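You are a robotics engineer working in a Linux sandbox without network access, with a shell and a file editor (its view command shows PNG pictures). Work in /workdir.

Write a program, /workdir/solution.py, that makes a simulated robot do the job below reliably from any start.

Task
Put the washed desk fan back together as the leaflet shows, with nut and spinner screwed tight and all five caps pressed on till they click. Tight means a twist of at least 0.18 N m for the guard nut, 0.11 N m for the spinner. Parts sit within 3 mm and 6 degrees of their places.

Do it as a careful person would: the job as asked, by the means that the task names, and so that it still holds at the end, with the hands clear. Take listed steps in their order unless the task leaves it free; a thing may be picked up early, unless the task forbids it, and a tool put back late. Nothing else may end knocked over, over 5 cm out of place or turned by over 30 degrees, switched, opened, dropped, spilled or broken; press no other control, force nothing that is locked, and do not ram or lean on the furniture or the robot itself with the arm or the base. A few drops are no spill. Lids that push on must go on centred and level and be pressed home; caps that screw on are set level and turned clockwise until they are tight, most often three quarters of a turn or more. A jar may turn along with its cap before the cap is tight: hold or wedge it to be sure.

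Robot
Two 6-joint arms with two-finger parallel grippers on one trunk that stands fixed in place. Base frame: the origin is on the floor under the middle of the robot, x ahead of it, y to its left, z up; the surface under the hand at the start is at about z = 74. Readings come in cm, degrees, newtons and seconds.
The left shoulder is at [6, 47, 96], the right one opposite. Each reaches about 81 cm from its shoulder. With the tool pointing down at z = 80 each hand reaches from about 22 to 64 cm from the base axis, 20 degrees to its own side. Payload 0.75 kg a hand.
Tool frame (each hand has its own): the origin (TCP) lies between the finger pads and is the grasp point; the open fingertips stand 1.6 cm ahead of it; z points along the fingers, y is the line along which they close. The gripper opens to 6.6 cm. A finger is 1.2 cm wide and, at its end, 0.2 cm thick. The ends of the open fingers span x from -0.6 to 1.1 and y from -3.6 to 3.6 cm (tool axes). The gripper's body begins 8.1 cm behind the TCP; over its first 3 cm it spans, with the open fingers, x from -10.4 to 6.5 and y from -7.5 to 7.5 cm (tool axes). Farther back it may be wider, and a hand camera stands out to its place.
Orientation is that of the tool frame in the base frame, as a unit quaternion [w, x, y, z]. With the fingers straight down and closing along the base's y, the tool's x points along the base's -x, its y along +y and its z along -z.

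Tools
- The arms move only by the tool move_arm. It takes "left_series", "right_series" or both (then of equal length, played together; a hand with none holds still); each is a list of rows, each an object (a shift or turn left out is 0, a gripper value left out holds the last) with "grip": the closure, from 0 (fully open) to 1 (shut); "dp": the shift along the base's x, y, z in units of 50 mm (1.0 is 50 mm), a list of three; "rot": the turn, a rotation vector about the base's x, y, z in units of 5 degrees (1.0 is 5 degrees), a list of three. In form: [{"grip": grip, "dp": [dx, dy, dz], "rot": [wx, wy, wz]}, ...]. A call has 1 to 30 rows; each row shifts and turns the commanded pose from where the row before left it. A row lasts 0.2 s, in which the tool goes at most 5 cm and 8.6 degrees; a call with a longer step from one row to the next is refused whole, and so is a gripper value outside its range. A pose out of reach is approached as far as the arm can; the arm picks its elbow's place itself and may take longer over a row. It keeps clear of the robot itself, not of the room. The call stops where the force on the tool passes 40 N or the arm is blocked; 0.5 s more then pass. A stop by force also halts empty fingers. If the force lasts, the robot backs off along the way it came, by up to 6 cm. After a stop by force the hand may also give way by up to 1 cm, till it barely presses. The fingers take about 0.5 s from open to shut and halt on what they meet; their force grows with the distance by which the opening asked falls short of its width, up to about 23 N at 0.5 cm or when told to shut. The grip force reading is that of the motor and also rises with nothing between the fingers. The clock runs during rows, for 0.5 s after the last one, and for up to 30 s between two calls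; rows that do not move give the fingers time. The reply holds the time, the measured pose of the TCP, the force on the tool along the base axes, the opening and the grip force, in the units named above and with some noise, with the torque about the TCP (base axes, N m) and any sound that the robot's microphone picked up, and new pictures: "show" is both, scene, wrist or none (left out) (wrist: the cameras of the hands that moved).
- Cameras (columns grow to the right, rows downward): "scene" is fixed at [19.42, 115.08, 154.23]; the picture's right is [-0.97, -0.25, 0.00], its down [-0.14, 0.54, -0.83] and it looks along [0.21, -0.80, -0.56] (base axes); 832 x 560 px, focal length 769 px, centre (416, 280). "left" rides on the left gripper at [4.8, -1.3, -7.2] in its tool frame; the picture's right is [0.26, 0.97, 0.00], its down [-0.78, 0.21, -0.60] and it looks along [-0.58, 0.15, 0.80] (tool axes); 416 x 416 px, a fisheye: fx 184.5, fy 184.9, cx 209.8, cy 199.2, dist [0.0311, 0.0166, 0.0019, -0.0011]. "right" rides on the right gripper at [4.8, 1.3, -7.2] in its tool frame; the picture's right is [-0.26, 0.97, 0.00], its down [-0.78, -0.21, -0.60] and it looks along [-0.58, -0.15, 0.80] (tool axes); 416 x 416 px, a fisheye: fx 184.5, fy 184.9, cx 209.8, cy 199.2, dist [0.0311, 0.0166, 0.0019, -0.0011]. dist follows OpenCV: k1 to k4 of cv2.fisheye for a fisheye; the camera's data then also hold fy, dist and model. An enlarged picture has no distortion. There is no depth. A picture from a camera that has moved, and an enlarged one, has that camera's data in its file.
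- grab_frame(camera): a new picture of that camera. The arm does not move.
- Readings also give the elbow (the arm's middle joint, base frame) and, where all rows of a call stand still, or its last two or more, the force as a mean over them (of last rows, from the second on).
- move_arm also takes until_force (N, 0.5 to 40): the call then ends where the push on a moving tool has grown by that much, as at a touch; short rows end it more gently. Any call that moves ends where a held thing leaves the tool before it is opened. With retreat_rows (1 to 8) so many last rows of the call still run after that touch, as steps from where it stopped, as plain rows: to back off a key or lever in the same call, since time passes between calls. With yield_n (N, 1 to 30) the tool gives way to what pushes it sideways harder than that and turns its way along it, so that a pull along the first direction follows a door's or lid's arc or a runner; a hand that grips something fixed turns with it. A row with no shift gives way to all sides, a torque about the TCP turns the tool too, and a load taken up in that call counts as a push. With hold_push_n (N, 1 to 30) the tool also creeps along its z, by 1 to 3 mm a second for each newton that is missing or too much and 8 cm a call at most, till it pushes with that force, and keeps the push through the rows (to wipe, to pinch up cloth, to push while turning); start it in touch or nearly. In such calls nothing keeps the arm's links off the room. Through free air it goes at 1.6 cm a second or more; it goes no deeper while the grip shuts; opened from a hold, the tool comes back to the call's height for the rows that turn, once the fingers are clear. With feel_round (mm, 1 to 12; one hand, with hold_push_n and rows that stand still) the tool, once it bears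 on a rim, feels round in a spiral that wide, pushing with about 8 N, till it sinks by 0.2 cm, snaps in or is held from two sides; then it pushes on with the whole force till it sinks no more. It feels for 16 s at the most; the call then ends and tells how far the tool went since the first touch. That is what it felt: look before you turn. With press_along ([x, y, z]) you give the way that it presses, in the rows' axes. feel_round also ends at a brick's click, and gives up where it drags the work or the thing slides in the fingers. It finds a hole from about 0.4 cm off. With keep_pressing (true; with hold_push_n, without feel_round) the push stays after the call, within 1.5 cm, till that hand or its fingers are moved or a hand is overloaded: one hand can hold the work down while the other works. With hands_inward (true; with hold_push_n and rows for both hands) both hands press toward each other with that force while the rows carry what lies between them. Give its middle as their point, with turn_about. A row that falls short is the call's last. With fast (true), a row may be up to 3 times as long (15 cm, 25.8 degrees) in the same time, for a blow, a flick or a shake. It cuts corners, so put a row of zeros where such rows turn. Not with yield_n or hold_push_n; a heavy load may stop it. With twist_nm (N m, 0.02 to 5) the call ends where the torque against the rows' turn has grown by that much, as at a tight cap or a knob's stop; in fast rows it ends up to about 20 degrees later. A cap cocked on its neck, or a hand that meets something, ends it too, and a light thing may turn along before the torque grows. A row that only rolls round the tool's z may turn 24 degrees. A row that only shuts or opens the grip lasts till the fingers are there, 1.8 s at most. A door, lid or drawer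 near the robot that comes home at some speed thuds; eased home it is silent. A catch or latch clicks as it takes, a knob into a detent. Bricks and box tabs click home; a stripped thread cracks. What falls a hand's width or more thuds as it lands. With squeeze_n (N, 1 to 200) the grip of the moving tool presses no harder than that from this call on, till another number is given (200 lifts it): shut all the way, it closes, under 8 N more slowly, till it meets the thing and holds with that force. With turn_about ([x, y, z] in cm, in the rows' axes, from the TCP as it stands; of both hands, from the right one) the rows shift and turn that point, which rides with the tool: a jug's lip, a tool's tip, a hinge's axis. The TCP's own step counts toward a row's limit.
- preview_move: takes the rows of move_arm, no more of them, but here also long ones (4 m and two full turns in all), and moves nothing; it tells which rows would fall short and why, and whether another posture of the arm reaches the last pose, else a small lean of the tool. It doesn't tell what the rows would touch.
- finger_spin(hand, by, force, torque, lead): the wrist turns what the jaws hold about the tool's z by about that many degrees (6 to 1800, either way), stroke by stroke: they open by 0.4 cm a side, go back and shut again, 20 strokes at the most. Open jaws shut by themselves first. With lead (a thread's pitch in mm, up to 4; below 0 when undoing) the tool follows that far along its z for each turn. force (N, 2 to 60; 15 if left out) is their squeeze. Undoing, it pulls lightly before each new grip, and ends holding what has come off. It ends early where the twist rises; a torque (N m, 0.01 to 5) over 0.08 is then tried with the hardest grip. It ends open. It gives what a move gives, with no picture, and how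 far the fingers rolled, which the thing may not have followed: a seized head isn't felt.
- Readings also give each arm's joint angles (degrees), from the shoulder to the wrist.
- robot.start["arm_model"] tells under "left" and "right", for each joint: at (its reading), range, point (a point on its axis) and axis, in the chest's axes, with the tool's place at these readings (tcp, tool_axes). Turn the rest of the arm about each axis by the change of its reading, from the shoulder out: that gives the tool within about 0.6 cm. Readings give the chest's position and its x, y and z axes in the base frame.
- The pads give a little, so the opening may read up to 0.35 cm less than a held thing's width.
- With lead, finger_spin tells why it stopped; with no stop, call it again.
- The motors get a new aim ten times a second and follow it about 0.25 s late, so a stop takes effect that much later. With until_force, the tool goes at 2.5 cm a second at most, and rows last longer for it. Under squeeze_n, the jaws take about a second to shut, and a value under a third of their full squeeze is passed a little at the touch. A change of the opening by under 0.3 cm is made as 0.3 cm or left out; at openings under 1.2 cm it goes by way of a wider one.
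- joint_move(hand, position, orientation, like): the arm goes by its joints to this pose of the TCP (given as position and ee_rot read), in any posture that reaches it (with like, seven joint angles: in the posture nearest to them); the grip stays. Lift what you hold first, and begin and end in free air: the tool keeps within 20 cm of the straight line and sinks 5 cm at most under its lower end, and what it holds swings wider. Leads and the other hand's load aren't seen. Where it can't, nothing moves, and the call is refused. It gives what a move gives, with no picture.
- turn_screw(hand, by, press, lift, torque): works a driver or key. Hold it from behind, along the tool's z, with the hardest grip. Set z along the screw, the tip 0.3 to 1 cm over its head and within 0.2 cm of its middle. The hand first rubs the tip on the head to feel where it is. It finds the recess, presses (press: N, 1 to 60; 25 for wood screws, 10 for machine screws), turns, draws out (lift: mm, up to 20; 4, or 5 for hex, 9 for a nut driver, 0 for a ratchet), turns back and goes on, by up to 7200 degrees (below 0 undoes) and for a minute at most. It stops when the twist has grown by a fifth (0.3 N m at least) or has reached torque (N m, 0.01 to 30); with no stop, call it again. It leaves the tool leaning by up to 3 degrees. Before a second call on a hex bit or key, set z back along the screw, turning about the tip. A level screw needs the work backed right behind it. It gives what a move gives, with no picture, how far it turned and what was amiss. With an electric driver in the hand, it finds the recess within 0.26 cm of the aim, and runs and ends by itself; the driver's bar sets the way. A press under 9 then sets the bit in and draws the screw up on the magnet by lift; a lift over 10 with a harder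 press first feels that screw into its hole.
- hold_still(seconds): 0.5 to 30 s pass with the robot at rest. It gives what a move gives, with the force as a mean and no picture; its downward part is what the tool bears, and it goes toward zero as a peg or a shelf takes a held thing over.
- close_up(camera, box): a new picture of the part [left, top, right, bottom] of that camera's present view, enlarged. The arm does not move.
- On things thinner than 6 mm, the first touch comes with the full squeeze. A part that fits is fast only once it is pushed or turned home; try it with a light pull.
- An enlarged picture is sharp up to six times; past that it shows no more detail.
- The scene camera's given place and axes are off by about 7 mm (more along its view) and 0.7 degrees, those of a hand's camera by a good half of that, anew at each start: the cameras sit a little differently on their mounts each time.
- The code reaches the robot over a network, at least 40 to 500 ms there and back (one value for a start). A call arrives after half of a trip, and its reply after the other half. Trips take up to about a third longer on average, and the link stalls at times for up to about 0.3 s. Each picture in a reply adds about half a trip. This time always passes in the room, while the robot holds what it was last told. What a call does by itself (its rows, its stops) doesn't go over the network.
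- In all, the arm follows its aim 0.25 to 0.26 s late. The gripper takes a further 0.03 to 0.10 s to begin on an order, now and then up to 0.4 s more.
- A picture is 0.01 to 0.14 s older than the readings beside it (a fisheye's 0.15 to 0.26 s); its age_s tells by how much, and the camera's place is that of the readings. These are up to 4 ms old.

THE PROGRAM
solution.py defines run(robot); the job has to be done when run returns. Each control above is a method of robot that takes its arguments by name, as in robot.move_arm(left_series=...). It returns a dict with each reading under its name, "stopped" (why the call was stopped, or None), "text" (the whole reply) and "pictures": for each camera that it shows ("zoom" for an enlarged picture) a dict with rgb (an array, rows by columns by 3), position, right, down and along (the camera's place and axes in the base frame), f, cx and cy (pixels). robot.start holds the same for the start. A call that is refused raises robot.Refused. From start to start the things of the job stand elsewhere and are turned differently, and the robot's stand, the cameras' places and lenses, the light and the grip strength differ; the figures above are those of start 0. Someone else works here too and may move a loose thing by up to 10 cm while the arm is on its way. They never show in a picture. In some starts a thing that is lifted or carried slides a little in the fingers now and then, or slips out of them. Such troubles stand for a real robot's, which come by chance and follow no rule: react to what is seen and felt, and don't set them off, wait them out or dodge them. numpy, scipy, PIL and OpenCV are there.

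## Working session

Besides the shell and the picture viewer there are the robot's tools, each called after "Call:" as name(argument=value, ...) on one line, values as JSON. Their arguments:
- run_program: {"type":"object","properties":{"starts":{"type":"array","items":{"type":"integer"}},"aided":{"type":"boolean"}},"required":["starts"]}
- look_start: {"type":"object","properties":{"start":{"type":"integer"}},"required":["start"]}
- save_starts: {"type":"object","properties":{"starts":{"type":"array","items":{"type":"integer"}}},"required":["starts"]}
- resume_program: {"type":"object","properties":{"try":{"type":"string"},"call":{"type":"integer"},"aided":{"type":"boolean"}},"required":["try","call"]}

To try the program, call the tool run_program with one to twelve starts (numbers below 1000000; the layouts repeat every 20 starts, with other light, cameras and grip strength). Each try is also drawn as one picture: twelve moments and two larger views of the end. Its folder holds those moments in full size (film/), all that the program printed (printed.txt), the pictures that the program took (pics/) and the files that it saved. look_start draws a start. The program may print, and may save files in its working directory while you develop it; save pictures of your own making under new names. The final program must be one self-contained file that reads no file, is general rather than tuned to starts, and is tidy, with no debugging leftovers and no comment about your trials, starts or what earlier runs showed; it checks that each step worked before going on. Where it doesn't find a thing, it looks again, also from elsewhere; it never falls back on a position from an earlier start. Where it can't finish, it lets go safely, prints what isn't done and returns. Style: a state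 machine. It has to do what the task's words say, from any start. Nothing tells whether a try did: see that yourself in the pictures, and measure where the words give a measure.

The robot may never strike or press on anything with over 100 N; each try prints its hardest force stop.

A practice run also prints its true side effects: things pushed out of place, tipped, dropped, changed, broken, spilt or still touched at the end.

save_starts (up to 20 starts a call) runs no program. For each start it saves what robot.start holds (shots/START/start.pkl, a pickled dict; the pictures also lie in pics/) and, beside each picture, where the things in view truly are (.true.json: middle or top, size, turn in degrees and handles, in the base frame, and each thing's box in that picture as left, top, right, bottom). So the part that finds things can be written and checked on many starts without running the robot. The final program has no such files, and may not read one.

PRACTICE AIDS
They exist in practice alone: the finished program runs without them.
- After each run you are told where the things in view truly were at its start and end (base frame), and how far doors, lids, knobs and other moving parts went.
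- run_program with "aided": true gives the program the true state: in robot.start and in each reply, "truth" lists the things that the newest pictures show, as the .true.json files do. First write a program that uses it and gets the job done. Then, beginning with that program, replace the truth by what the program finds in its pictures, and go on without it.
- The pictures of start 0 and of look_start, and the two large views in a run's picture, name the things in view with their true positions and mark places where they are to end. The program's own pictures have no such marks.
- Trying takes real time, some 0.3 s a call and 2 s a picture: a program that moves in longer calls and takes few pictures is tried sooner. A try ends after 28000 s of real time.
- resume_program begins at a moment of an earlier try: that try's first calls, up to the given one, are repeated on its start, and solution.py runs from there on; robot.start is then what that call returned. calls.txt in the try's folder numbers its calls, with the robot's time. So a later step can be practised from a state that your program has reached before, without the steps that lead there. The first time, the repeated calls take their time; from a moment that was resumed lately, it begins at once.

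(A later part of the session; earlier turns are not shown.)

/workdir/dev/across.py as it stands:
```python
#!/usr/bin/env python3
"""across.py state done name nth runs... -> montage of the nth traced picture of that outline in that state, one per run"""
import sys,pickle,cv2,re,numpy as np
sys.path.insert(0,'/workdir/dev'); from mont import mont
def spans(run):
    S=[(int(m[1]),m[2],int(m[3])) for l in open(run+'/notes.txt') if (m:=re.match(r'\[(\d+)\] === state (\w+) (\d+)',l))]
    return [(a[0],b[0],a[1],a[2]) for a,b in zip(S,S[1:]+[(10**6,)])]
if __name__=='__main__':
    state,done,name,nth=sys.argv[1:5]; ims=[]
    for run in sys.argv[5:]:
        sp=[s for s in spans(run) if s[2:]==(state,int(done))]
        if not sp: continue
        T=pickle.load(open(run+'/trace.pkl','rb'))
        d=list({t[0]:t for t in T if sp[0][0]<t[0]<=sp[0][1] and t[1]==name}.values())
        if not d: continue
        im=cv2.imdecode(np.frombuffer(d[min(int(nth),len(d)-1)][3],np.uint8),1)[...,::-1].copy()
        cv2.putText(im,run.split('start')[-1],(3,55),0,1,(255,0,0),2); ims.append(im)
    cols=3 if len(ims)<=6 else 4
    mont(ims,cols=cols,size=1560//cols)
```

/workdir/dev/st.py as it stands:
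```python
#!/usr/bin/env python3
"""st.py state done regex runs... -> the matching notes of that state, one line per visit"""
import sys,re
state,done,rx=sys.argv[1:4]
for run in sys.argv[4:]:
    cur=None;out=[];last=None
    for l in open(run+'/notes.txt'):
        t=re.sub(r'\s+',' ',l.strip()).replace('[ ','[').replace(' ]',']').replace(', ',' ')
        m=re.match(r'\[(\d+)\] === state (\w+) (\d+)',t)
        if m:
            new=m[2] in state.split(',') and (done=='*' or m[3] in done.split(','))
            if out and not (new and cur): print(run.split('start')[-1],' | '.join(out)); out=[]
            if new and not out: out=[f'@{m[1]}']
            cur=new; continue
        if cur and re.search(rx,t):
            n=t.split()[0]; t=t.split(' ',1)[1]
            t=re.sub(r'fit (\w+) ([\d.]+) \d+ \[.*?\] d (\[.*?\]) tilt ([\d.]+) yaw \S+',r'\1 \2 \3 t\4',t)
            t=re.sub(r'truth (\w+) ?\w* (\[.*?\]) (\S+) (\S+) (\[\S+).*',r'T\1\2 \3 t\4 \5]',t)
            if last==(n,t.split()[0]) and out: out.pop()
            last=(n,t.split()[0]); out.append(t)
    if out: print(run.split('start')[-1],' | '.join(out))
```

Call:
run_program(starts=[60,67,74,76,77,79,64,68,69,70,72,75], aided=true)

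```text
start 60: the program ran to its end; ended at 1930 s after 1135 calls; force stops 0; side effects: none; picture: runs/024_start60/film.png
truly, at the start (base frame, cm): fan motor middle [48.1, 12.4, 82.0], turned -92.0 degrees; rear guard middle [57.5, 32.5, 76.9], turned -90.0 degrees; fan rotor middle [40.5, 38.3, 75.8], turned -90.0 degrees; front guard middle [55.7, -14.2, 76.7], turned -82.0 degrees; guard nut middle [42.5, 26.0, 75.1], turned -90.0 degrees; spinner middle [41.0, -9.6, 75.2], turned -82.0 degrees; centre cap middle [34.7, -11.4, 75.1], turned -82.0 degrees; locking cap middle [42.0, -17.5, 75.1], turned -82.0 degrees; locking cap middle [42.8, -23.5, 75.1], turned -82.0 degrees; locking cap middle [36.1, -18.3, 75.1], turned -82.0 degrees; locking cap middle [36.9, -24.3, 75.1], turned -82.0 degrees; guard tray middle [48.5, -17.2, 74.7], turned -82.0 degrees; rotor tray middle [50.0, 35.0, 74.7], turned -90.0 degrees
truly, at the end (base frame, cm): fan motor middle [47.6, 6.5, 82.0], turned 91.0 degrees; rear guard middle [47.6, 6.5, 86.5], turned -176.0 degrees; fan rotor middle [47.3, 7.1, 87.5], turned 121.0 degrees; front guard middle [47.5, 6.4, 89.9], turned -86.0 degrees; guard nut middle [47.6, 6.5, 85.0], turned 7.0 degrees; spinner middle [47.6, 6.5, 89.7], turned -58.0 degrees; centre cap middle [47.5, 6.4, 92.0], turned 9.0 degrees; locking cap middle [55.0, 0.1, 88.8], turned 40.0 degrees; locking cap middle [41.2, -0.9, 88.8], turned -17.0 degrees; locking cap middle [40.2, 12.9, 88.8], turned 17.0 degrees; locking cap middle [54.0, 13.9, 88.8], turned 18.0 degrees; polish tin middle [40.0, -65.0, 75.6], turned -90.0 degrees; rotor tray middle [50.0, 35.0, 74.7], turned -90.0 degrees; steel wool box middle [49.0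, -64.0, 76.0], turned -93.0 degrees; soap box middle [58.0, -64.0, 75.7], turned -86.0 degrees; guard tray middle [48.5, -17.2, 74.7], turned -82.0 degrees
truly, parts that move: brown carton left bottom flap turns from 90 (shut) to 0 (open) degrees: 0 at the start, 0 to 0 on the way, 0 at the end
Trouble: the left arm fell short.
The fan is together.
wall 2753 cpu 195

start 67: the program ran to its end; ended at 1748 s after 982 calls; force stops 0; side effects: none; picture: runs/024_start67/film.png
truly, at the start (base frame, cm): fan motor middle [47.3, 10.2, 82.0], turned -104.0 degrees; rear guard middle [57.0, 33.4, 76.9], turned -86.0 degrees; fan rotor middle [39.7, 38.1, 75.8], turned -86.0 degrees; front guard middle [55.3, -14.3, 76.7], turned -92.0 degrees; guard nut middle [42.5, 25.9, 75.1], turned -86.0 degrees; spinner middle [41.5, -7.4, 75.2], turned -92.0 degrees; centre cap middle [35.0, -8.2, 75.1], turned -92.0 degrees; locking cap middle [41.3, -15.4, 75.1], turned -92.0 degrees; locking cap middle [41.1, -21.4, 75.1], turned -92.0 degrees; locking cap middle [35.3, -15.3, 75.1], turned -92.0 degrees; locking cap middle [35.1, -21.3, 75.1], turned -92.0 degrees; guard tray middle [47.8, -16.1, 74.7], turned -92.0 degrees; rotor tray middle [49.4, 35.4, 74.7], turned -86.0 degrees
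truly, at the end (base frame, cm): fan motor middle [35.8, 10.2, 82.0], turned -148.0 degrees; rear guard middle [35.8, 10.2, 86.5], turned -148.0 degrees; fan rotor middle [35.4, 9.8, 87.5], turned -143.0 degrees; front guard middle [35.8, 10.1, 89.9], turned -58.0 degrees; guard nut middle [35.8, 10.2, 85.0], turned -139.0 degrees; spinner middle [35.8, 10.2, 89.7], turned -67.0 degrees; centre cap middle [35.8, 10.1, 92.0], turned -172.0 degrees; locking cap middle [38.0, 19.7, 88.8], turned 0.0 degrees; locking cap middle [33.6, 0.6, 88.8], turned -68.0 degrees; locking cap middle [26.3, 12.4, 88.8], turned 21.0 degrees; locking cap middle [45.4, 8.0, 88.8], turned 42.0 degrees; polish tin middle [40.0, -65.0, 75.6], turned -90.0 degrees; rotor tray middle [49.4, 35.4, 74.7], turned -86.0 degrees; steel wool box middle [49.0, -64.0, 76.0], turned -93.0 degrees; soap box middle [58.0, -64.0, 75.7], turned -86.0 degrees; orange cloth middle [71.3, -47.0, 76.6], its own corners [[78.7, -50.7, 74.3], [70.4, -42.2, 74.3], [61.6, -41.5, 74.3], [71.2, -59.4, 74.3]], 28% lying open
The fan is together.
wall 2496 cpu 183

start 74: the program ran to its end; ended at 1707 s after 957 calls; force stops 0; side effects: none; picture: runs/024_start74/film.png
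truly, at the start (base frame, cm): fan motor middle [47.9, 9.6, 82.0], turned -97.0 degrees; rear guard middle [57.0, 34.1, 76.9], turned -87.0 degrees; fan rotor middle [39.8, 39.1, 75.8], turned -87.0 degrees; front guard middle [55.2, -13.2, 76.7], turned -93.0 degrees; guard nut middle [42.3, 26.9, 75.1], turned -87.0 degrees; spinner middle [41.6, -5.9, 75.2], turned -93.0 degrees; centre cap middle [35.1, -6.5, 75.1], turned -93.0 degrees; locking cap middle [41.2, -13.9, 75.1], turned -93.0 degrees; locking cap middle [40.8, -19.9, 75.1], turned -93.0 degrees; locking cap middle [35.2, -13.5, 75.1], turned -93.0 degrees; locking cap middle [34.8, -19.5, 75.1], turned -93.0 degrees; guard tray middle [47.6, -14.8, 74.7], turned -93.0 degrees; rotor tray middle [49.4, 36.2, 74.7], turned -87.0 degrees
truly, at the end (base frame, cm): fan motor middle [35.4, 8.8, 82.0], turned -140.0 degrees; rear guard middle [35.4, 8.7, 86.5], turned -140.0 degrees; fan rotor middle [35.0, 8.2, 87.5], turned -128.0 degrees; front guard middle [35.4, 8.7, 89.9], turned -50.0 degrees; guard nut middle [35.4, 8.8, 85.0], turned -152.0 degrees; spinner middle [35.4, 8.8, 89.7], turned -97.0 degrees; centre cap middle [35.4, 8.7, 92.0], turned -161.0 degrees; locking cap middle [36.2, 18.5, 88.8], turned 9.0 degrees; locking cap middle [34.5, -1.0, 88.8], turned -72.0 degrees; locking cap middle [25.6, 9.6, 88.8], turned -162.0 degrees; locking cap middle [45.1, 7.9, 88.8], turned 37.0 degrees; polish tin middle [40.0, -65.0, 75.6], turned -90.0 degrees; rotor tray middle [49.4, 36.2, 74.7], turned -87.0 degrees; steel wool box middle [49.0, -64.0, 76.0], turned -93.0 degrees; soap box middle [58.0, -64.0, 75.7], turned -86.0 degrees; orange cloth middle [71.3, -47.0, 76.6], its own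 corners [[78.7, -50.7, 74.3], [70.4, -42.3, 74.3], [61.6, -41.5, 74.3], [71.2, -59.4, 74.3]], 28% lying open
truly, parts that move: brown carton left bottom flap turns from 90 (shut) to 0 (open) degrees: 0 at the start, 0 to 0 on the way, 0 at the end
Trouble: the rotor is not where it was.
The fan is together.
wall 2455 cpu 185

start 76: the program ran to its end; ended at 614 s after 306 calls; force stops 0; side effects: none; picture: runs/024_start76/film.png
truly, at the start (base frame, cm): fan motor middle [52.5, 10.8, 82.0], turned -104.0 degrees; rear guard middle [62.5, 34.4, 76.9], turned -91.0 degrees; fan rotor middle [45.6, 40.5, 75.8], turned -91.0 degrees; front guard middle [59.6, -15.7, 76.7], turned -89.0 degrees; guard nut middle [47.4, 28.1, 75.1], turned -91.0 degrees; spinner middle [45.5, -9.5, 75.2], turned -89.0 degrees; centre cap middle [39.0, -10.6, 75.1], turned -89.0 degrees; locking cap middle [45.6, -17.5, 75.1], turned -89.0 degrees; locking cap middle [45.8, -23.5, 75.1], turned -89.0 degrees; locking cap middle [39.6, -17.6, 75.1], turned -89.0 degrees; locking cap middle [39.8, -23.6, 75.1], turned -89.0 degrees; guard tray middle [52.2, -17.9, 74.7], turned -89.0 degrees; rotor tray middle [55.1, 37.0, 74.7], turned -91.0 degrees
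truly, at the end (base frame, cm): fan motor middle [41.6, 10.1, 82.0], turned -121.0 degrees; rear guard middle [41.5, 10.1, 86.5], turned 149.0 degrees; fan rotor middle [45.6, 40.5, 75.8], turned -91.0 degrees; front guard middle [59.6, -15.7, 76.7], turned -89.0 degrees; guard nut middle [56.6, 27.5, 75.1], turned -95.0 degrees; spinner middle [45.5, -9.5, 75.2], turned -89.0 degrees; centre cap middle [39.0, -10.6, 75.1], turned -89.0 degrees; locking cap middle [45.6, -17.5, 75.1], turned -89.0 degrees; locking cap middle [45.8, -23.5, 75.1], turned -89.0 degrees; locking cap middle [39.6, -17.6, 75.1], turned -89.0 degrees; locking cap middle [39.8, -23.6, 75.1], turned -89.0 degrees; polish tin middle [45.0, -65.0, 75.6], turned -90.0 degrees; rotor tray middle [55.1, 37.0, 74.7], turned -91.0 degrees; steel wool box middle [54.0, -64.0, 76.0], turned -93.0 degrees; soap box middle [63.0, -64.0, 75.7], turned -86.0 degrees; guard tray middle [52.2, -17.9, 74.7], turned -89.0 degrees
truly, parts that move: brown carton left bottom flap turns from 90 (shut) to 0 (open) degrees: 0 at the start, 0 to 0 on the way, 0 at the end
Trouble: the place of the guard nut is not to be seen.
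Trouble: the place of the guard nut is not to be seen.
Trouble: the place of the guard nut is not to be seen.
Trouble: the place of the guard nut is not to be seen.
Trouble: the place of the guard nut is not to be seen.
Trouble: the place of the guard nut is not to be seen.
Trouble: the guard nut is not where it was.
Not done: guard nut, rotor, spinner, front guard, locking cap, locking cap, locking cap, locking cap, centre cap
wall 1076 cpu 136

start 77: the program ran to its end; ended at 1663 s after 856 calls; force stops 0; side effects: none; picture: runs/024_start77/film.png
truly, at the start (base frame, cm): fan motor middle [44.7, -10.0, 82.0], turned -112.0 degrees; rear guard middle [50.8, 14.7, 76.9], turned -90.0 degrees; fan rotor middle [33.8, 20.4, 75.8], turned -90.0 degrees; front guard middle [50.7, -34.3, 76.7], turned -94.0 degrees; guard nut middle [35.9, 8.1, 75.1], turned -90.0 degrees; spinner middle [37.2, -26.9, 75.2], turned -94.0 degrees; centre cap middle [30.7, -27.5, 75.1], turned -94.0 degrees; locking cap middle [36.7, -34.9, 75.1], turned -94.0 degrees; locking cap middle [36.3, -40.9, 75.1], turned -94.0 degrees; locking cap middle [30.7, -34.5, 75.1], turned -94.0 degrees; locking cap middle [30.3, -40.5, 75.1], turned -94.0 degrees; rotor tray middle [43.3, 17.2, 74.7], turned -90.0 degrees; guard tray middle [43.1, -35.8, 74.7], turned -94.0 degrees
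truly, at the end (base frame, cm): fan motor middle [31.0, -9.2, 82.0], turned -170.0 degrees; rear guard middle [31.0, -9.2, 86.5], turned -170.0 degrees; fan rotor middle [30.5, -8.8, 87.5], turned 139.0 degrees; front guard middle [31.1, -9.1, 89.9], turned -80.0 degrees; guard nut middle [31.0, -9.2, 85.0], turned -87.0 degrees; spinner middle [31.0, -9.2, 89.7], turned -87.0 degrees; centre cap middle [31.1, -9.1, 92.1], turned -45.0 degrees; locking cap middle [39.1, -14.8, 88.8], turned -101.0 degrees; locking cap middle [36.7, -1.2, 88.8], turned 11.0 degrees; locking cap middle [23.0, -3.6, 88.8], turned 53.0 degrees; locking cap middle [25.4, -17.2, 88.8], turned 26.0 degrees; guard tray middle [43.1, -35.8, 74.7], turned -94.0 degrees; rotor tray middle [43.3, 17.2, 74.7], turned -90.0 degrees; orange cloth middle [66.3, -67.0, 76.6], its own corners [[73.7, -70.7, 74.3], [65.4, -62.3, 74.3], [56.6, -61.5, 74.3], [66.2, -79.4, 74.3]], 28% lying open
The fan is together.
wall 2363 cpu 175

start 79: the program ran to its end; ended at 1651 s after 920 calls; force stops 0; side effects: none; picture: runs/024_start79/film.png
truly, at the start (base frame, cm): fan motor middle [44.1, -4.7, 82.0], turned -84.0 degrees; rear guard middle [51.6, 16.9, 76.9], turned -90.0 degrees; fan rotor middle [34.6, 22.6, 75.8], turned -90.0 degrees; front guard middle [51.9, -28.2, 76.7], turned -91.0 degrees; guard nut middle [36.7, 10.3, 75.1], turned -90.0 degrees; spinner middle [38.0, -21.4, 75.2], turned -91.0 degrees; centre cap middle [31.5, -22.3, 75.1], turned -91.0 degrees; locking cap middle [37.9, -29.4, 75.1], turned -91.0 degrees; locking cap middle [37.7, -35.4, 75.1], turned -91.0 degrees; locking cap middle [31.9, -29.3, 75.1], turned -91.0 degrees; locking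 cap middle [31.7, -35.3, 75.1], turned -91.0 degrees; rotor tray middle [44.1, 19.3, 74.7], turned -90.0 degrees; guard tray middle [44.4, -30.0, 74.7], turned -91.0 degrees
truly, at the end (base frame, cm): fan motor middle [32.5, -2.4, 82.0], turned -130.0 degrees; rear guard middle [32.6, -2.4, 86.5], turned 142.0 degrees; fan rotor middle [31.9, -2.6, 87.5], turned -160.0 degrees; front guard middle [32.5, -2.4, 89.9], turned -38.0 degrees; guard nut middle [32.5, -2.4, 85.0], turned 163.0 degrees; spinner middle [32.5, -2.4, 89.7], turned -84.0 degrees; centre cap middle [32.5, -2.4, 92.0], turned -46.0 degrees; locking cap middle [31.4, 7.4, 88.8], turned 49.0 degrees; locking cap middle [22.8, -3.5, 88.8], turned -73.0 degrees; locking cap middle [33.7, -12.1, 88.8], turned -44.0 degrees; locking cap middle [42.3, -1.3, 88.8], turned 11.0 degrees; guard tray middle [44.4, -30.0, 74.7], turned -91.0 degrees; rotor tray middle [44.1, 19.3, 74.7], turned -90.0 degrees; orange cloth middle [66.3, -62.0, 76.6], its own corners [[73.7, -65.7, 74.3], [65.4, -57.2, 74.3], [56.6, -56.5, 74.3], [66.2, -74.4, 74.3]], 28% lying open; steel wool box middle [44.0, -79.0, 76.0], turned -93.0 degrees; polish tin middle [35.0, -80.0, 75.6], turned -90.0 degrees
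Trouble: the right arm stopped in row 10 (right hand): the held thing left the tool; the commanded pose is now the measured one.
The fan is together.
wall 2380 cpu 198

start 64: the program ran to its end; ended at 2053 s after 983 calls; force stops 0; side effects: none; picture: runs/024_start64/film.png
truly, at the start (base frame, cm): fan motor middle [48.4, 6.6, 82.0], turned -93.0 degrees; rear guard middle [56.2, 29.2, 76.9], turned -87.0 degrees; fan rotor middle [38.9, 34.2, 75.8], turned -87.0 degrees; front guard middle [55.0, -20.0, 76.7], turned -86.0 degrees; guard nut middle [41.5, 22.0, 75.1], turned -87.0 degrees; spinner middle [40.5, -14.6, 75.2], turned -86.0 degrees; centre cap middle [34.1, -16.1, 75.1], turned -86.0 degrees; locking cap middle [41.1, -22.6, 75.1], turned -86.0 degrees; locking cap middle [41.6, -28.5, 75.1], turned -86.0 degrees; locking cap middle [35.1, -23.0, 75.1], turned -86.0 degrees; locking cap middle [35.6, -29.0, 75.1], turned -86.0 degrees; guard tray middle [47.6, -22.6, 74.7], turned -86.0 degrees; rotor tray middle [48.6, 31.3, 74.7], turned -87.0 degrees
truly, at the end (base frame, cm): fan motor middle [36.2, 5.8, 82.0], turned -178.0 degrees; rear guard middle [36.1, 5.7, 86.5], turned -178.0 degrees; fan rotor middle [35.6, 5.4, 87.5], turned -150.0 degrees; front guard middle [36.1, 5.7, 89.9], turned -88.0 degrees; guard nut middle [36.2, 5.8, 85.0], turned -167.0 degrees; spinner middle [36.2, 5.8, 89.7], turned -6.0 degrees; centre cap middle [36.1, 5.7, 92.0], turned 17.0 degrees; locking cap middle [29.4, -1.4, 88.8], turned -58.0 degrees; locking cap middle [43.2, -1.0, 88.8], turned 34.0 degrees; locking cap middle [29.0, 12.4, 88.8], turned 4.0 degrees; locking cap middle [42.8, 12.9, 88.8], turned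 13.0 degrees; rotor tray middle [48.6, 31.3, 74.7], turned -87.0 degrees; polish tin middle [40.0, -70.0, 75.6], turned -90.0 degrees; steel wool box middle [49.0, -69.0, 76.0], turned -93.0 degrees; guard tray middle [47.6, -22.6, 74.7], turned -86.0 degrees; soap box middle [58.0, -69.0, 75.7], turned -86.0 degrees
Trouble: the locking cap does not click.
Trouble: the locking cap is not where it was.
The fan is together.
wall 2665 cpu 195

start 68: the program ran to its end; ended at 1988 s after 987 calls; force stops 0; side effects: none; picture: runs/024_start68/film.png
truly, at the start (base frame, cm): fan motor middle [43.2, 2.3, 82.0], turned -91.0 degrees; rear guard middle [51.3, 24.5, 76.9], turned -92.0 degrees; fan rotor middle [34.5, 30.9, 75.8], turned -92.0 degrees; front guard middle [51.3, -22.7, 76.7], turned -88.0 degrees; guard nut middle [36.1, 18.5, 75.1], turned -92.0 degrees; spinner middle [37.1, -16.7, 75.2], turned -88.0 degrees; centre cap middle [30.6, -18.0, 75.1], turned -88.0 degrees; locking cap middle [37.4, -24.7, 75.1], turned -88.0 degrees; locking cap middle [37.6, -30.7, 75.1], turned -88.0 degrees; locking cap middle [31.4, -25.0, 75.1], turned -88.0 degrees; locking cap middle [31.6, -31.0, 75.1], turned -88.0 degrees; rotor tray middle [43.8, 27.2, 74.7], turned -92.0 degrees; guard tray middle [43.9, -25.0, 74.7], turned -88.0 degrees
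truly, at the end (base frame, cm): fan motor middle [32.0, 2.8, 82.0], turned -172.0 degrees; rear guard middle [31.9, 2.8, 86.5], turned -171.0 degrees; fan rotor middle [31.5, 2.5, 87.5], turned -140.0 degrees; front guard middle [32.0, 2.7, 89.9], turned -82.0 degrees; guard nut middle [32.0, 2.8, 85.0], turned 167.0 degrees; spinner middle [32.0, 2.8, 89.7], turned -85.0 degrees; centre cap middle [32.0, 2.7, 92.0], turned -31.0 degrees; locking cap middle [26.1, -5.1, 88.8], turned -59.0 degrees; locking cap middle [39.8, -3.0, 88.8], turned -3.0 degrees; locking cap middle [37.8, 10.7, 88.8], turned -12.0 degrees; locking cap middle [24.1, 8.6, 88.8], turned 13.0 degrees; rotor tray middle [43.8, 27.2, 74.7], turned -92.0 degrees; guard tray middle [43.9, -25.0, 74.7], turned -88.0 degrees; steel wool box middle [44.0, -74.0, 76.0], turned -93.0 degrees; polish tin middle [35.0, -75.0, 75.6], turned -90.0 degrees; orange cloth middle [66.3, -57.0, 76.6], its own corners [[73.7, -60.7, 74.3], [65.4, -52.2, 74.3], [56.6, -51.5, 74.3], [66.2, -69.4, 74.3]], 28% lying open
Trouble: the rotor is not where it was.
The fan is together.
wall 2640 cpu 186

start 69: the program ran to its end; ended at 1617 s after 920 calls; force stops 0; side effects: none; picture: runs/024_start69/film.png
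truly, at the start (base frame, cm): fan motor middle [47.3, -3.4, 82.0], turned -84.0 degrees; rear guard middle [55.0, 19.0, 76.9], turned -90.0 degrees; fan rotor middle [38.0, 24.8, 75.8], turned -90.0 degrees; front guard middle [55.3, -30.9, 76.7], turned -93.0 degrees; guard nut middle [40.1, 12.4, 75.1], turned -90.0 degrees; spinner middle [41.7, -23.7, 75.2], turned -93.0 degrees; centre cap middle [35.1, -24.3, 75.1], turned -93.0 degrees; locking cap middle [41.2, -31.7, 75.1], turned -93.0 degrees; locking cap middle [40.9, -37.7, 75.1], turned -93.0 degrees; locking cap middle [35.2, -31.3, 75.1], turned -93.0 degrees; locking cap middle [34.9, -37.3, 75.1], turned -93.0 degrees; guard tray middle [47.7, -32.5, 74.7], turned -93.0 degrees; rotor tray middle [47.5, 21.5, 74.7], turned -90.0 degrees
truly, at the end (base frame, cm): fan motor middle [35.2, -3.2, 82.0], turned -100.0 degrees; rear guard middle [35.2, -3.2, 86.5], turned 172.0 degrees; fan rotor middle [34.6, -3.3, 87.5], turned -168.0 degrees; front guard middle [35.2, -3.2, 89.9], turned -98.0 degrees; guard nut middle [35.2, -3.2, 85.0], turned -151.0 degrees; spinner middle [35.2, -3.2, 89.7], turned -76.0 degrees; centre cap middle [35.2, -3.2, 92.0], turned -45.0 degrees; locking cap middle [29.3, 4.7, 88.8], turned 23.0 degrees; locking cap middle [27.3, -9.0, 88.8], turned -46.0 degrees; locking cap middle [41.1, -11.0, 88.8], turned -30.0 degrees; locking cap middle [43.1, 2.7, 88.8], turned 32.0 degrees; guard tray middle [47.7, -32.5, 74.7], turned -93.0 degrees; rotor tray middle [47.5, 21.5, 74.7], turned -90.0 degrees; polish tin middle [40.0, -80.0, 75.6], turned -90.0 degrees; steel wool box middle [49.0, -79.0, 76.0], turned -93.0 degrees; orange cloth middle [71.3, -62.0, 76.6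], its own corners [[78.7, -65.7, 74.3], [70.4, -57.3, 74.3], [61.6, -56.5, 74.3], [71.2, -74.4, 74.3]], 28% lying open
Trouble: the locking cap does not click.
The fan is together.
wall 2259 cpu 184

start 70: the program ran to its end; ended at 1027 s after 538 calls; force stops 0; side effects: none; picture: runs/024_start70/film.png
truly, at the start (base frame, cm): fan motor middle [43.7, 7.0, 82.0], turned -95.0 degrees; rear guard middle [51.9, 29.4, 76.9], turned -87.0 degrees; fan rotor middle [34.7, 34.5, 75.8], turned -87.0 degrees; front guard middle [51.5, -21.1, 76.7], turned -93.0 degrees; guard nut middle [37.2, 22.3, 75.1], turned -87.0 degrees; spinner middle [37.8, -14.0, 75.2], turned -93.0 degrees; centre cap middle [31.3, -14.7, 75.1], turned -93.0 degrees; locking cap middle [37.4, -22.0, 75.1], turned -93.0 degrees; locking cap middle [37.1, -28.0, 75.1], turned -93.0 degrees; locking cap middle [31.4, -21.7, 75.1], turned -93.0 degrees; locking cap middle [31.2, -27.7, 75.1], turned -93.0 degrees; guard tray middle [43.9, -22.8, 74.7], turned -93.0 degrees; rotor tray middle [44.3, 31.6, 74.7], turned -87.0 degrees
truly, at the end (base frame, cm): fan motor middle [37.1, -1.7, 82.0], turned 162.0 degrees; rear guard middle [37.1, -1.7, 86.5], turned -106.0 degrees; fan rotor middle [40.4, 25.5, 75.8], turned -147.0 degrees; front guard middle [51.4, -21.4, 76.7], turned -92.0 degrees; guard nut middle [37.1, -1.7, 85.0], turned 118.0 degrees; spinner middle [37.7, -14.3, 75.2], turned -92.0 degrees; centre cap middle [31.1, -15.1, 75.1], turned -92.0 degrees; locking cap middle [37.4, -22.3, 75.1], turned -92.0 degrees; locking cap middle [37.1, -28.3, 75.1], turned -92.0 degrees; locking cap middle [31.4, -22.1, 75.1], turned -92.0 degrees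; locking cap middle [31.1, -28.1, 75.1], turned -92.0 degrees; rotor tray middle [44.3, 31.6, 74.7], turned -87.0 degrees; steel wool box middle [44.0, -69.0, 76.0], turned -93.0 degrees; polish tin middle [35.0, -70.0, 75.6], turned -90.0 degrees; guard tray middle [43.8, -23.1, 74.7], turned -92.0 degrees; soap box middle [53.0, -69.0, 75.7], turned -86.0 degrees
Trouble: the jaws did not close on the rotor.
Trouble: the jaws did not close on the rotor.
Trouble: the jaws did not close on the rotor.
Trouble: the jaws did not close on the rotor.
Trouble: the rotor is not where it was.
Trouble: the jaws did not close on the rotor.
Trouble: the jaws did not close on the rotor.
Not done: rotor, spinner, front guard, locking cap, locking cap, locking cap, locking cap, centre cap
wall 1577 cpu 168

start 72: the program ran to its end; ended at 1642 s after 873 calls; force stops 0; side effects: none; picture: runs/024_start72/film.png
truly, at the start (base frame, cm): fan motor middle [43.4, 0.0, 82.0], turned -83.0 degrees; rear guard middle [49.5, 25.5, 76.9], turned -88.0 degrees; fan rotor middle [32.3, 30.9, 75.8], turned -88.0 degrees; front guard middle [51.6, -24.5, 76.7], turned -94.0 degrees; guard nut middle [34.7, 18.6, 75.1], turned -88.0 degrees; spinner middle [38.1, -17.0, 75.2], turned -94.0 degrees; centre cap middle [31.6, -17.5, 75.1], turned -94.0 degrees; locking cap middle [37.5, -24.9, 75.1], turned -94.0 degrees; locking cap middle [37.1, -30.9, 75.1], turned -94.0 degrees; locking cap middle [31.5, -24.5, 75.1], turned -94.0 degrees; locking cap middle [31.1, -30.5, 75.1], turned -94.0 degrees; guard tray middle [44.0, -25.9, 74.7], turned -94.0 degrees; rotor tray middle [41.9, 27.8, 74.7], turned -88.0 degrees
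truly, at the end (base frame, cm): fan motor middle [31.5, -1.3, 82.0], turned -177.0 degrees; rear guard middle [31.6, -1.4, 86.5], turned -177.0 degrees; fan rotor middle [30.9, -1.1, 87.5], turned 160.0 degrees; front guard middle [31.6, -1.5, 89.9], turned -87.0 degrees; guard nut middle [31.5, -1.3, 85.0], turned 137.0 degrees; centre cap middle [31.6, -1.5, 92.0], turned -68.0 degrees; locking cap middle [24.3, 5.2, 88.8], turned -127.0 degrees; locking cap middle [38.2, 5.9, 88.8], turned 21.0 degrees; rotor tray middle [41.9, 27.8, 74.7], turned -88.0 degrees; guard tray middle [44.0, -25.9, 74.7], turned -94.0 degrees; steel wool box middle [44.0, -74.0, 76.0], turned -93.0 degrees; polish tin middle [35.0, -75.0, 75.6], turned -90.0 degrees; orange cloth middle [66.3, -57.0, 76.6], its own corners [[73.7, -60.7, 74.3], [65.4, -52.3, 74.3], [56.6, -51.5, 74.3], [66.2, -69.4, 74.3]], 28% lying open; soap box middle [53.0, -74.0, 75.7], turned -86.0 degrees
The fan is together.
wall 2418 cpu 181

start 75: the program ran to its end; ended at 1715 s after 931 calls; force stops 0; side effects: none; picture: runs/024_start75/film.png
truly, at the start (base frame, cm): fan motor middle [43.8, 0.6, 82.0], turned -81.0 degrees; rear guard middle [49.6, 22.1, 76.9], turned -90.0 degrees; fan rotor middle [32.6, 28.0, 75.8], turned -90.0 degrees; front guard middle [49.2, -21.9, 76.7], turned -91.0 degrees; guard nut middle [34.5, 15.7, 75.1], turned -90.0 degrees; spinner middle [35.3, -15.2, 75.2], turned -91.0 degrees; centre cap middle [28.8, -16.1, 75.1], turned -91.0 degrees; locking cap middle [35.2, -23.2, 75.1], turned -91.0 degrees; locking cap middle [35.1, -29.2, 75.1], turned -91.0 degrees; locking cap middle [29.2, -23.1, 75.1], turned -91.0 degrees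; locking cap middle [29.1, -29.1, 75.1], turned -91.0 degrees; guard tray middle [41.7, -23.8, 74.7], turned -91.0 degrees; rotor tray middle [42.1, 24.7, 74.7], turned -90.0 degrees
truly, at the end (base frame, cm): fan motor middle [30.0, -0.8, 82.0], turned -163.0 degrees; rear guard middle [30.1, -0.9, 86.5], turned -163.0 degrees; fan rotor middle [29.5, -1.0, 87.5], turned -159.0 degrees; front guard middle [30.1, -0.9, 89.9], turned -73.0 degrees; guard nut middle [30.0, -0.8, 85.0], turned -150.0 degrees; spinner middle [30.0, -0.8, 89.7], turned -117.0 degrees; centre cap middle [30.1, -0.9, 92.0], turned -172.0 degrees; locking cap middle [34.7, 7.8, 88.8], turned 23.0 degrees; locking cap middle [21.5, 3.7, 88.8], turned -34.0 degrees; rotor tray middle [42.1, 24.7, 74.7], turned -90.0 degrees; guard tray middle [41.7, -23.8, 74.7], turned -91.0 degrees; steel wool box middle [44.0, -74.0, 76.0], turned -93.0 degrees; polish tin middle [35.0, -75.0, 75.6], turned -90.0 degrees; orange cloth middle [66.3, -57.0, 76.6], its own corners [[73.7, -60.7, 74.3], [65.4, -52.3, 74.3], [56.6, -51.5, 74.3], [66.2, -69.4, 74.3]], 28% lying open; soap box middle [53.0, -74.0, 75.7], turned -86.0 degrees
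Trouble: the left arm stopped in row 6 (left hand): the held thing left the tool; the commanded pose is now the measured one.
The fan is together.
wall 2446 cpu 185
```

```bash
cd /workdir; python3 dev/st.py carry 1 'fit' runs/024_start* | sed -E 's/ t[0-9.]+//g' | cut -c1-200; python3 dev/st.py find,take,recover,inspect 2 'fit|grip|Trouble|rotor|plan' runs/024_start70 | cut -c1-2500; python3 dev/across.py carry 1 neck -1 runs/024_start{76,60,67,77,79,69}
```

```text
60 @161 | nut 0.83 [0.01 0.01 -0.] | outline 0.66 [0. -0. 0.] | neck 0.75 [0.02 -0.03 0.]
64 @162 | nut 0.74 [-0.01 0.01 -0.] | outline 0.78 [0.01 0.03 -0.05] | neck 0.71 [0.04 -0.02 -0.01]
67 @166 | nut 0.67 [-0. -0. 0.] | outline 0.79 [0.04 -0.04 -0.01] | neck 0.7 [0. -0. -0.]
68 @165 | nut 0.81 [-0.01 0.01 0.] | outline 0.81 [0.03 -0.08 0.05] | neck 0.79 [0.01 0.05 -0.01]
69 @159 | nut 0.68 [0. -0. -0.] | outline 0.74 [0.05 0.03 0.02] | neck 0.79 [-0.07 -0.02 0.]
70 @161 | nut 0.72 [-0.01 0.01 -0.02] | outline 0.73 [0.06 0.3 -0.09] | neck 0.78 [-0.03 0.01 0.]
72 @156 | nut 0.77 [-0.01 0. 0.03] | outline 0.74 [-0.05 0.02 0.06] | neck 0.88 [-0.02 0.09 -0.01]
74 @165 | nut 0.71 [0. -0.01 0.] | outline 0.78 [0.02 0.06 -0.03] | neck 0.47 [-0. 0. 0.]
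75 @189 | nut 0.81 [-0.02 0.04 0.03] | outline 0.79 [0.07 -0.04 -0.01] | neck 0.73 [-0.04 0.02 -0.01]
76 @162 | nut 0.77 [0.1 -0.08 -0.05] | outline 0.71 [0. 0.04 -0.03] | neck 0.56 [0. -0. -0.]
76 @175 | nut 0.77 [-0.08 -0.05 -0.01] | outline 0.71 [-0.04 0.02 0.01] | neck 0.38 [0. 0. 0.]
76 @210 | nut 0.73 [0. -0.01 0.] | outline 0.72 [-0.01 0.03 -0.] | neck 0.39 [-0. -0. 0.]
76 @223 | nut 0.77 [0. -0. 0.] | outline 0.71 [0.01 -0. -0.01] | neck 0.56 [0. -0. 0.]
76 @259 | nut 0.73 [-0. -0. -0.02] | outline 0.71 [0.01 0.04 -0.02] | neck 0.36 [0. -0. -0.]
76 @272 | nut 0.76 [-0. 0.01 -0.01] | outline 0.7 [-0.04 0.01 0.02] | neck 0.38 [0.01 0.01 -0.]
77 @164 | nut 0.85 [-0.01 0.01 -0.01] | outline 0.84 [-0.08 0.15 0.01] | neck 0.85 [0.03 -0.11 0.01]
79 @167 | nut 0.68 [0. -0. -0.] | outline 0.73 [0.04 0.05 0.03] | neck 0.79 [-0.02 -0.05 -0.]
70 @381 | rotor 0.94 [-0. -0.04 0.4] t0.11 | plan rotor lean 22.0 strain [4.5 0.94] stretch [29.72 51.59] [array([-38. 37. 121.]) array([0. 50. -0.])] | rotor 0.82 [-0.14 -0.31 -0.11] t0.35 | grip rotor 0.0 26.2 | Trouble the jaws did not close on the rotor | Tfan[35.5 34.3 75.8] -63.0 t0 [74.4] | outline 0.86 [0. -0.01 -0.] t0.07 | rotor 0.26 [0.38 -0.42 0.53] t16.53 | rotor 0.93 [-0. -0. 0.] t0.09 | plan rotor lean 22.0 strain [4.44 0.81] stretch [30.26 51.42] [array([-38. 37. 121.]) array([0. 50. -0.])] | rotor 0.87 [-0.15 -0.29 -0.09] t0.41 | grip rotor 0.0 25.0 | Trouble the jaws did not close on the rotor | Tfan[36.3 33.6 75.9] -79.0 t2 [74.2] | outline 0.87 [-0. -0. -0.] t0.08 | rotor 0.26 [0.09 -0.01 -0.07] t4.63 | rotor 0.16 [0.04 0.28 0.02] t0.2 | rotor 0.92 [-0.11 0.02 0.46] t0.1 | plan rotor lean 22.0 strain [4.22 0.8] stretch [29.96 51.41] [array([-43. 32. 109.]) array([0. 50. -0.])] | rotor 0.8 [-0.24 -0.19 -0.16] t0.32 |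 grip rotor 0.0 25.4 | Trouble the jaws did not close on the rotor | Tfan[37.1 32.6 75.8] -96.0 t0 [74.4] | outline 0.86 [0. -0. -0.] t0.1 | rotor 0.25 [0.16 0. -0.19] t6.44 | rotor 0.92 [0. -0. -0.] t0.14 | plan rotor lean 22.0 strain [4.06 0.79] stretch [28.92 51.39] [array([-47. 25. 98.]) array([0. 50. -0.])] | rotor 0.8 [-0.23 -0.12 -0.13] t0.26 | grip rotor 0.0 25.6 | Trouble the jaws did not close on the rotor | Tfan[36.9 31.7 75.8] -144.0 t0 [74.4] | outline 0.87 [0. -0.01 -0.] t0.07 | rotor 0.27 [0.04 0.02 -0.] t4.83 | rotor 0.91 [-0. -0. 0.] t0.04 | plan rotor lean 22.0 strain [3.91 0.82] stretch [29.67 51.44] [array([-46. 25. 96.]) array([0. 50. -0.])] | rotor 0.17 [0.05 -0.09 0.19] t0.24 | Trouble the rotor is not where it was | Tfan[39.8 26.9 75.8] -144.0 t0 [74.4] | outline 0.86 [0. -0.01 -0.] t0.03 | rotor 0.3 [0.4 -0.34 0.45] t18.33 | rotor 0.16 [0. 0. 0.01] t0.33 | rotor 0.85 [-0.15 0.1 0.37] t0.2 | plan rotor lean 18.0 strain [1.58 2.3] stretch [34.2 52.9] [array([-26. 24. 58.]) array([0. 57. -0.])] | rotor 0.84 [-0.24 -0.03 -0.1] t0.1 | grip rotor 0.0 25.1 | Trouble the jaws did not close on the rotor | Tfan[40.1 26.6 75.8] -147.0 t0 [74.4] | outline 0.87 [0. -0. -0.] t0.05 | rotor 0.25 [0.44 -0.44 0.15] t14.84 | rotor 0.91 [-0. 0. 0.] t0.01 | plan rotor lean 18.0 strain [1.46 2.24] stretch [34.65 52.86] [array([-25. 24. 57.]) array([0. 57. -0.])] | rotor 0.85 [-0.19 -0.03 -0.11] t0.12 | grip rotor 0.0 24.9 | Trouble the jaws did not close on the rotor | Tfan[40.5 25.4 75.8] -147.0 t0 [74.4]
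```

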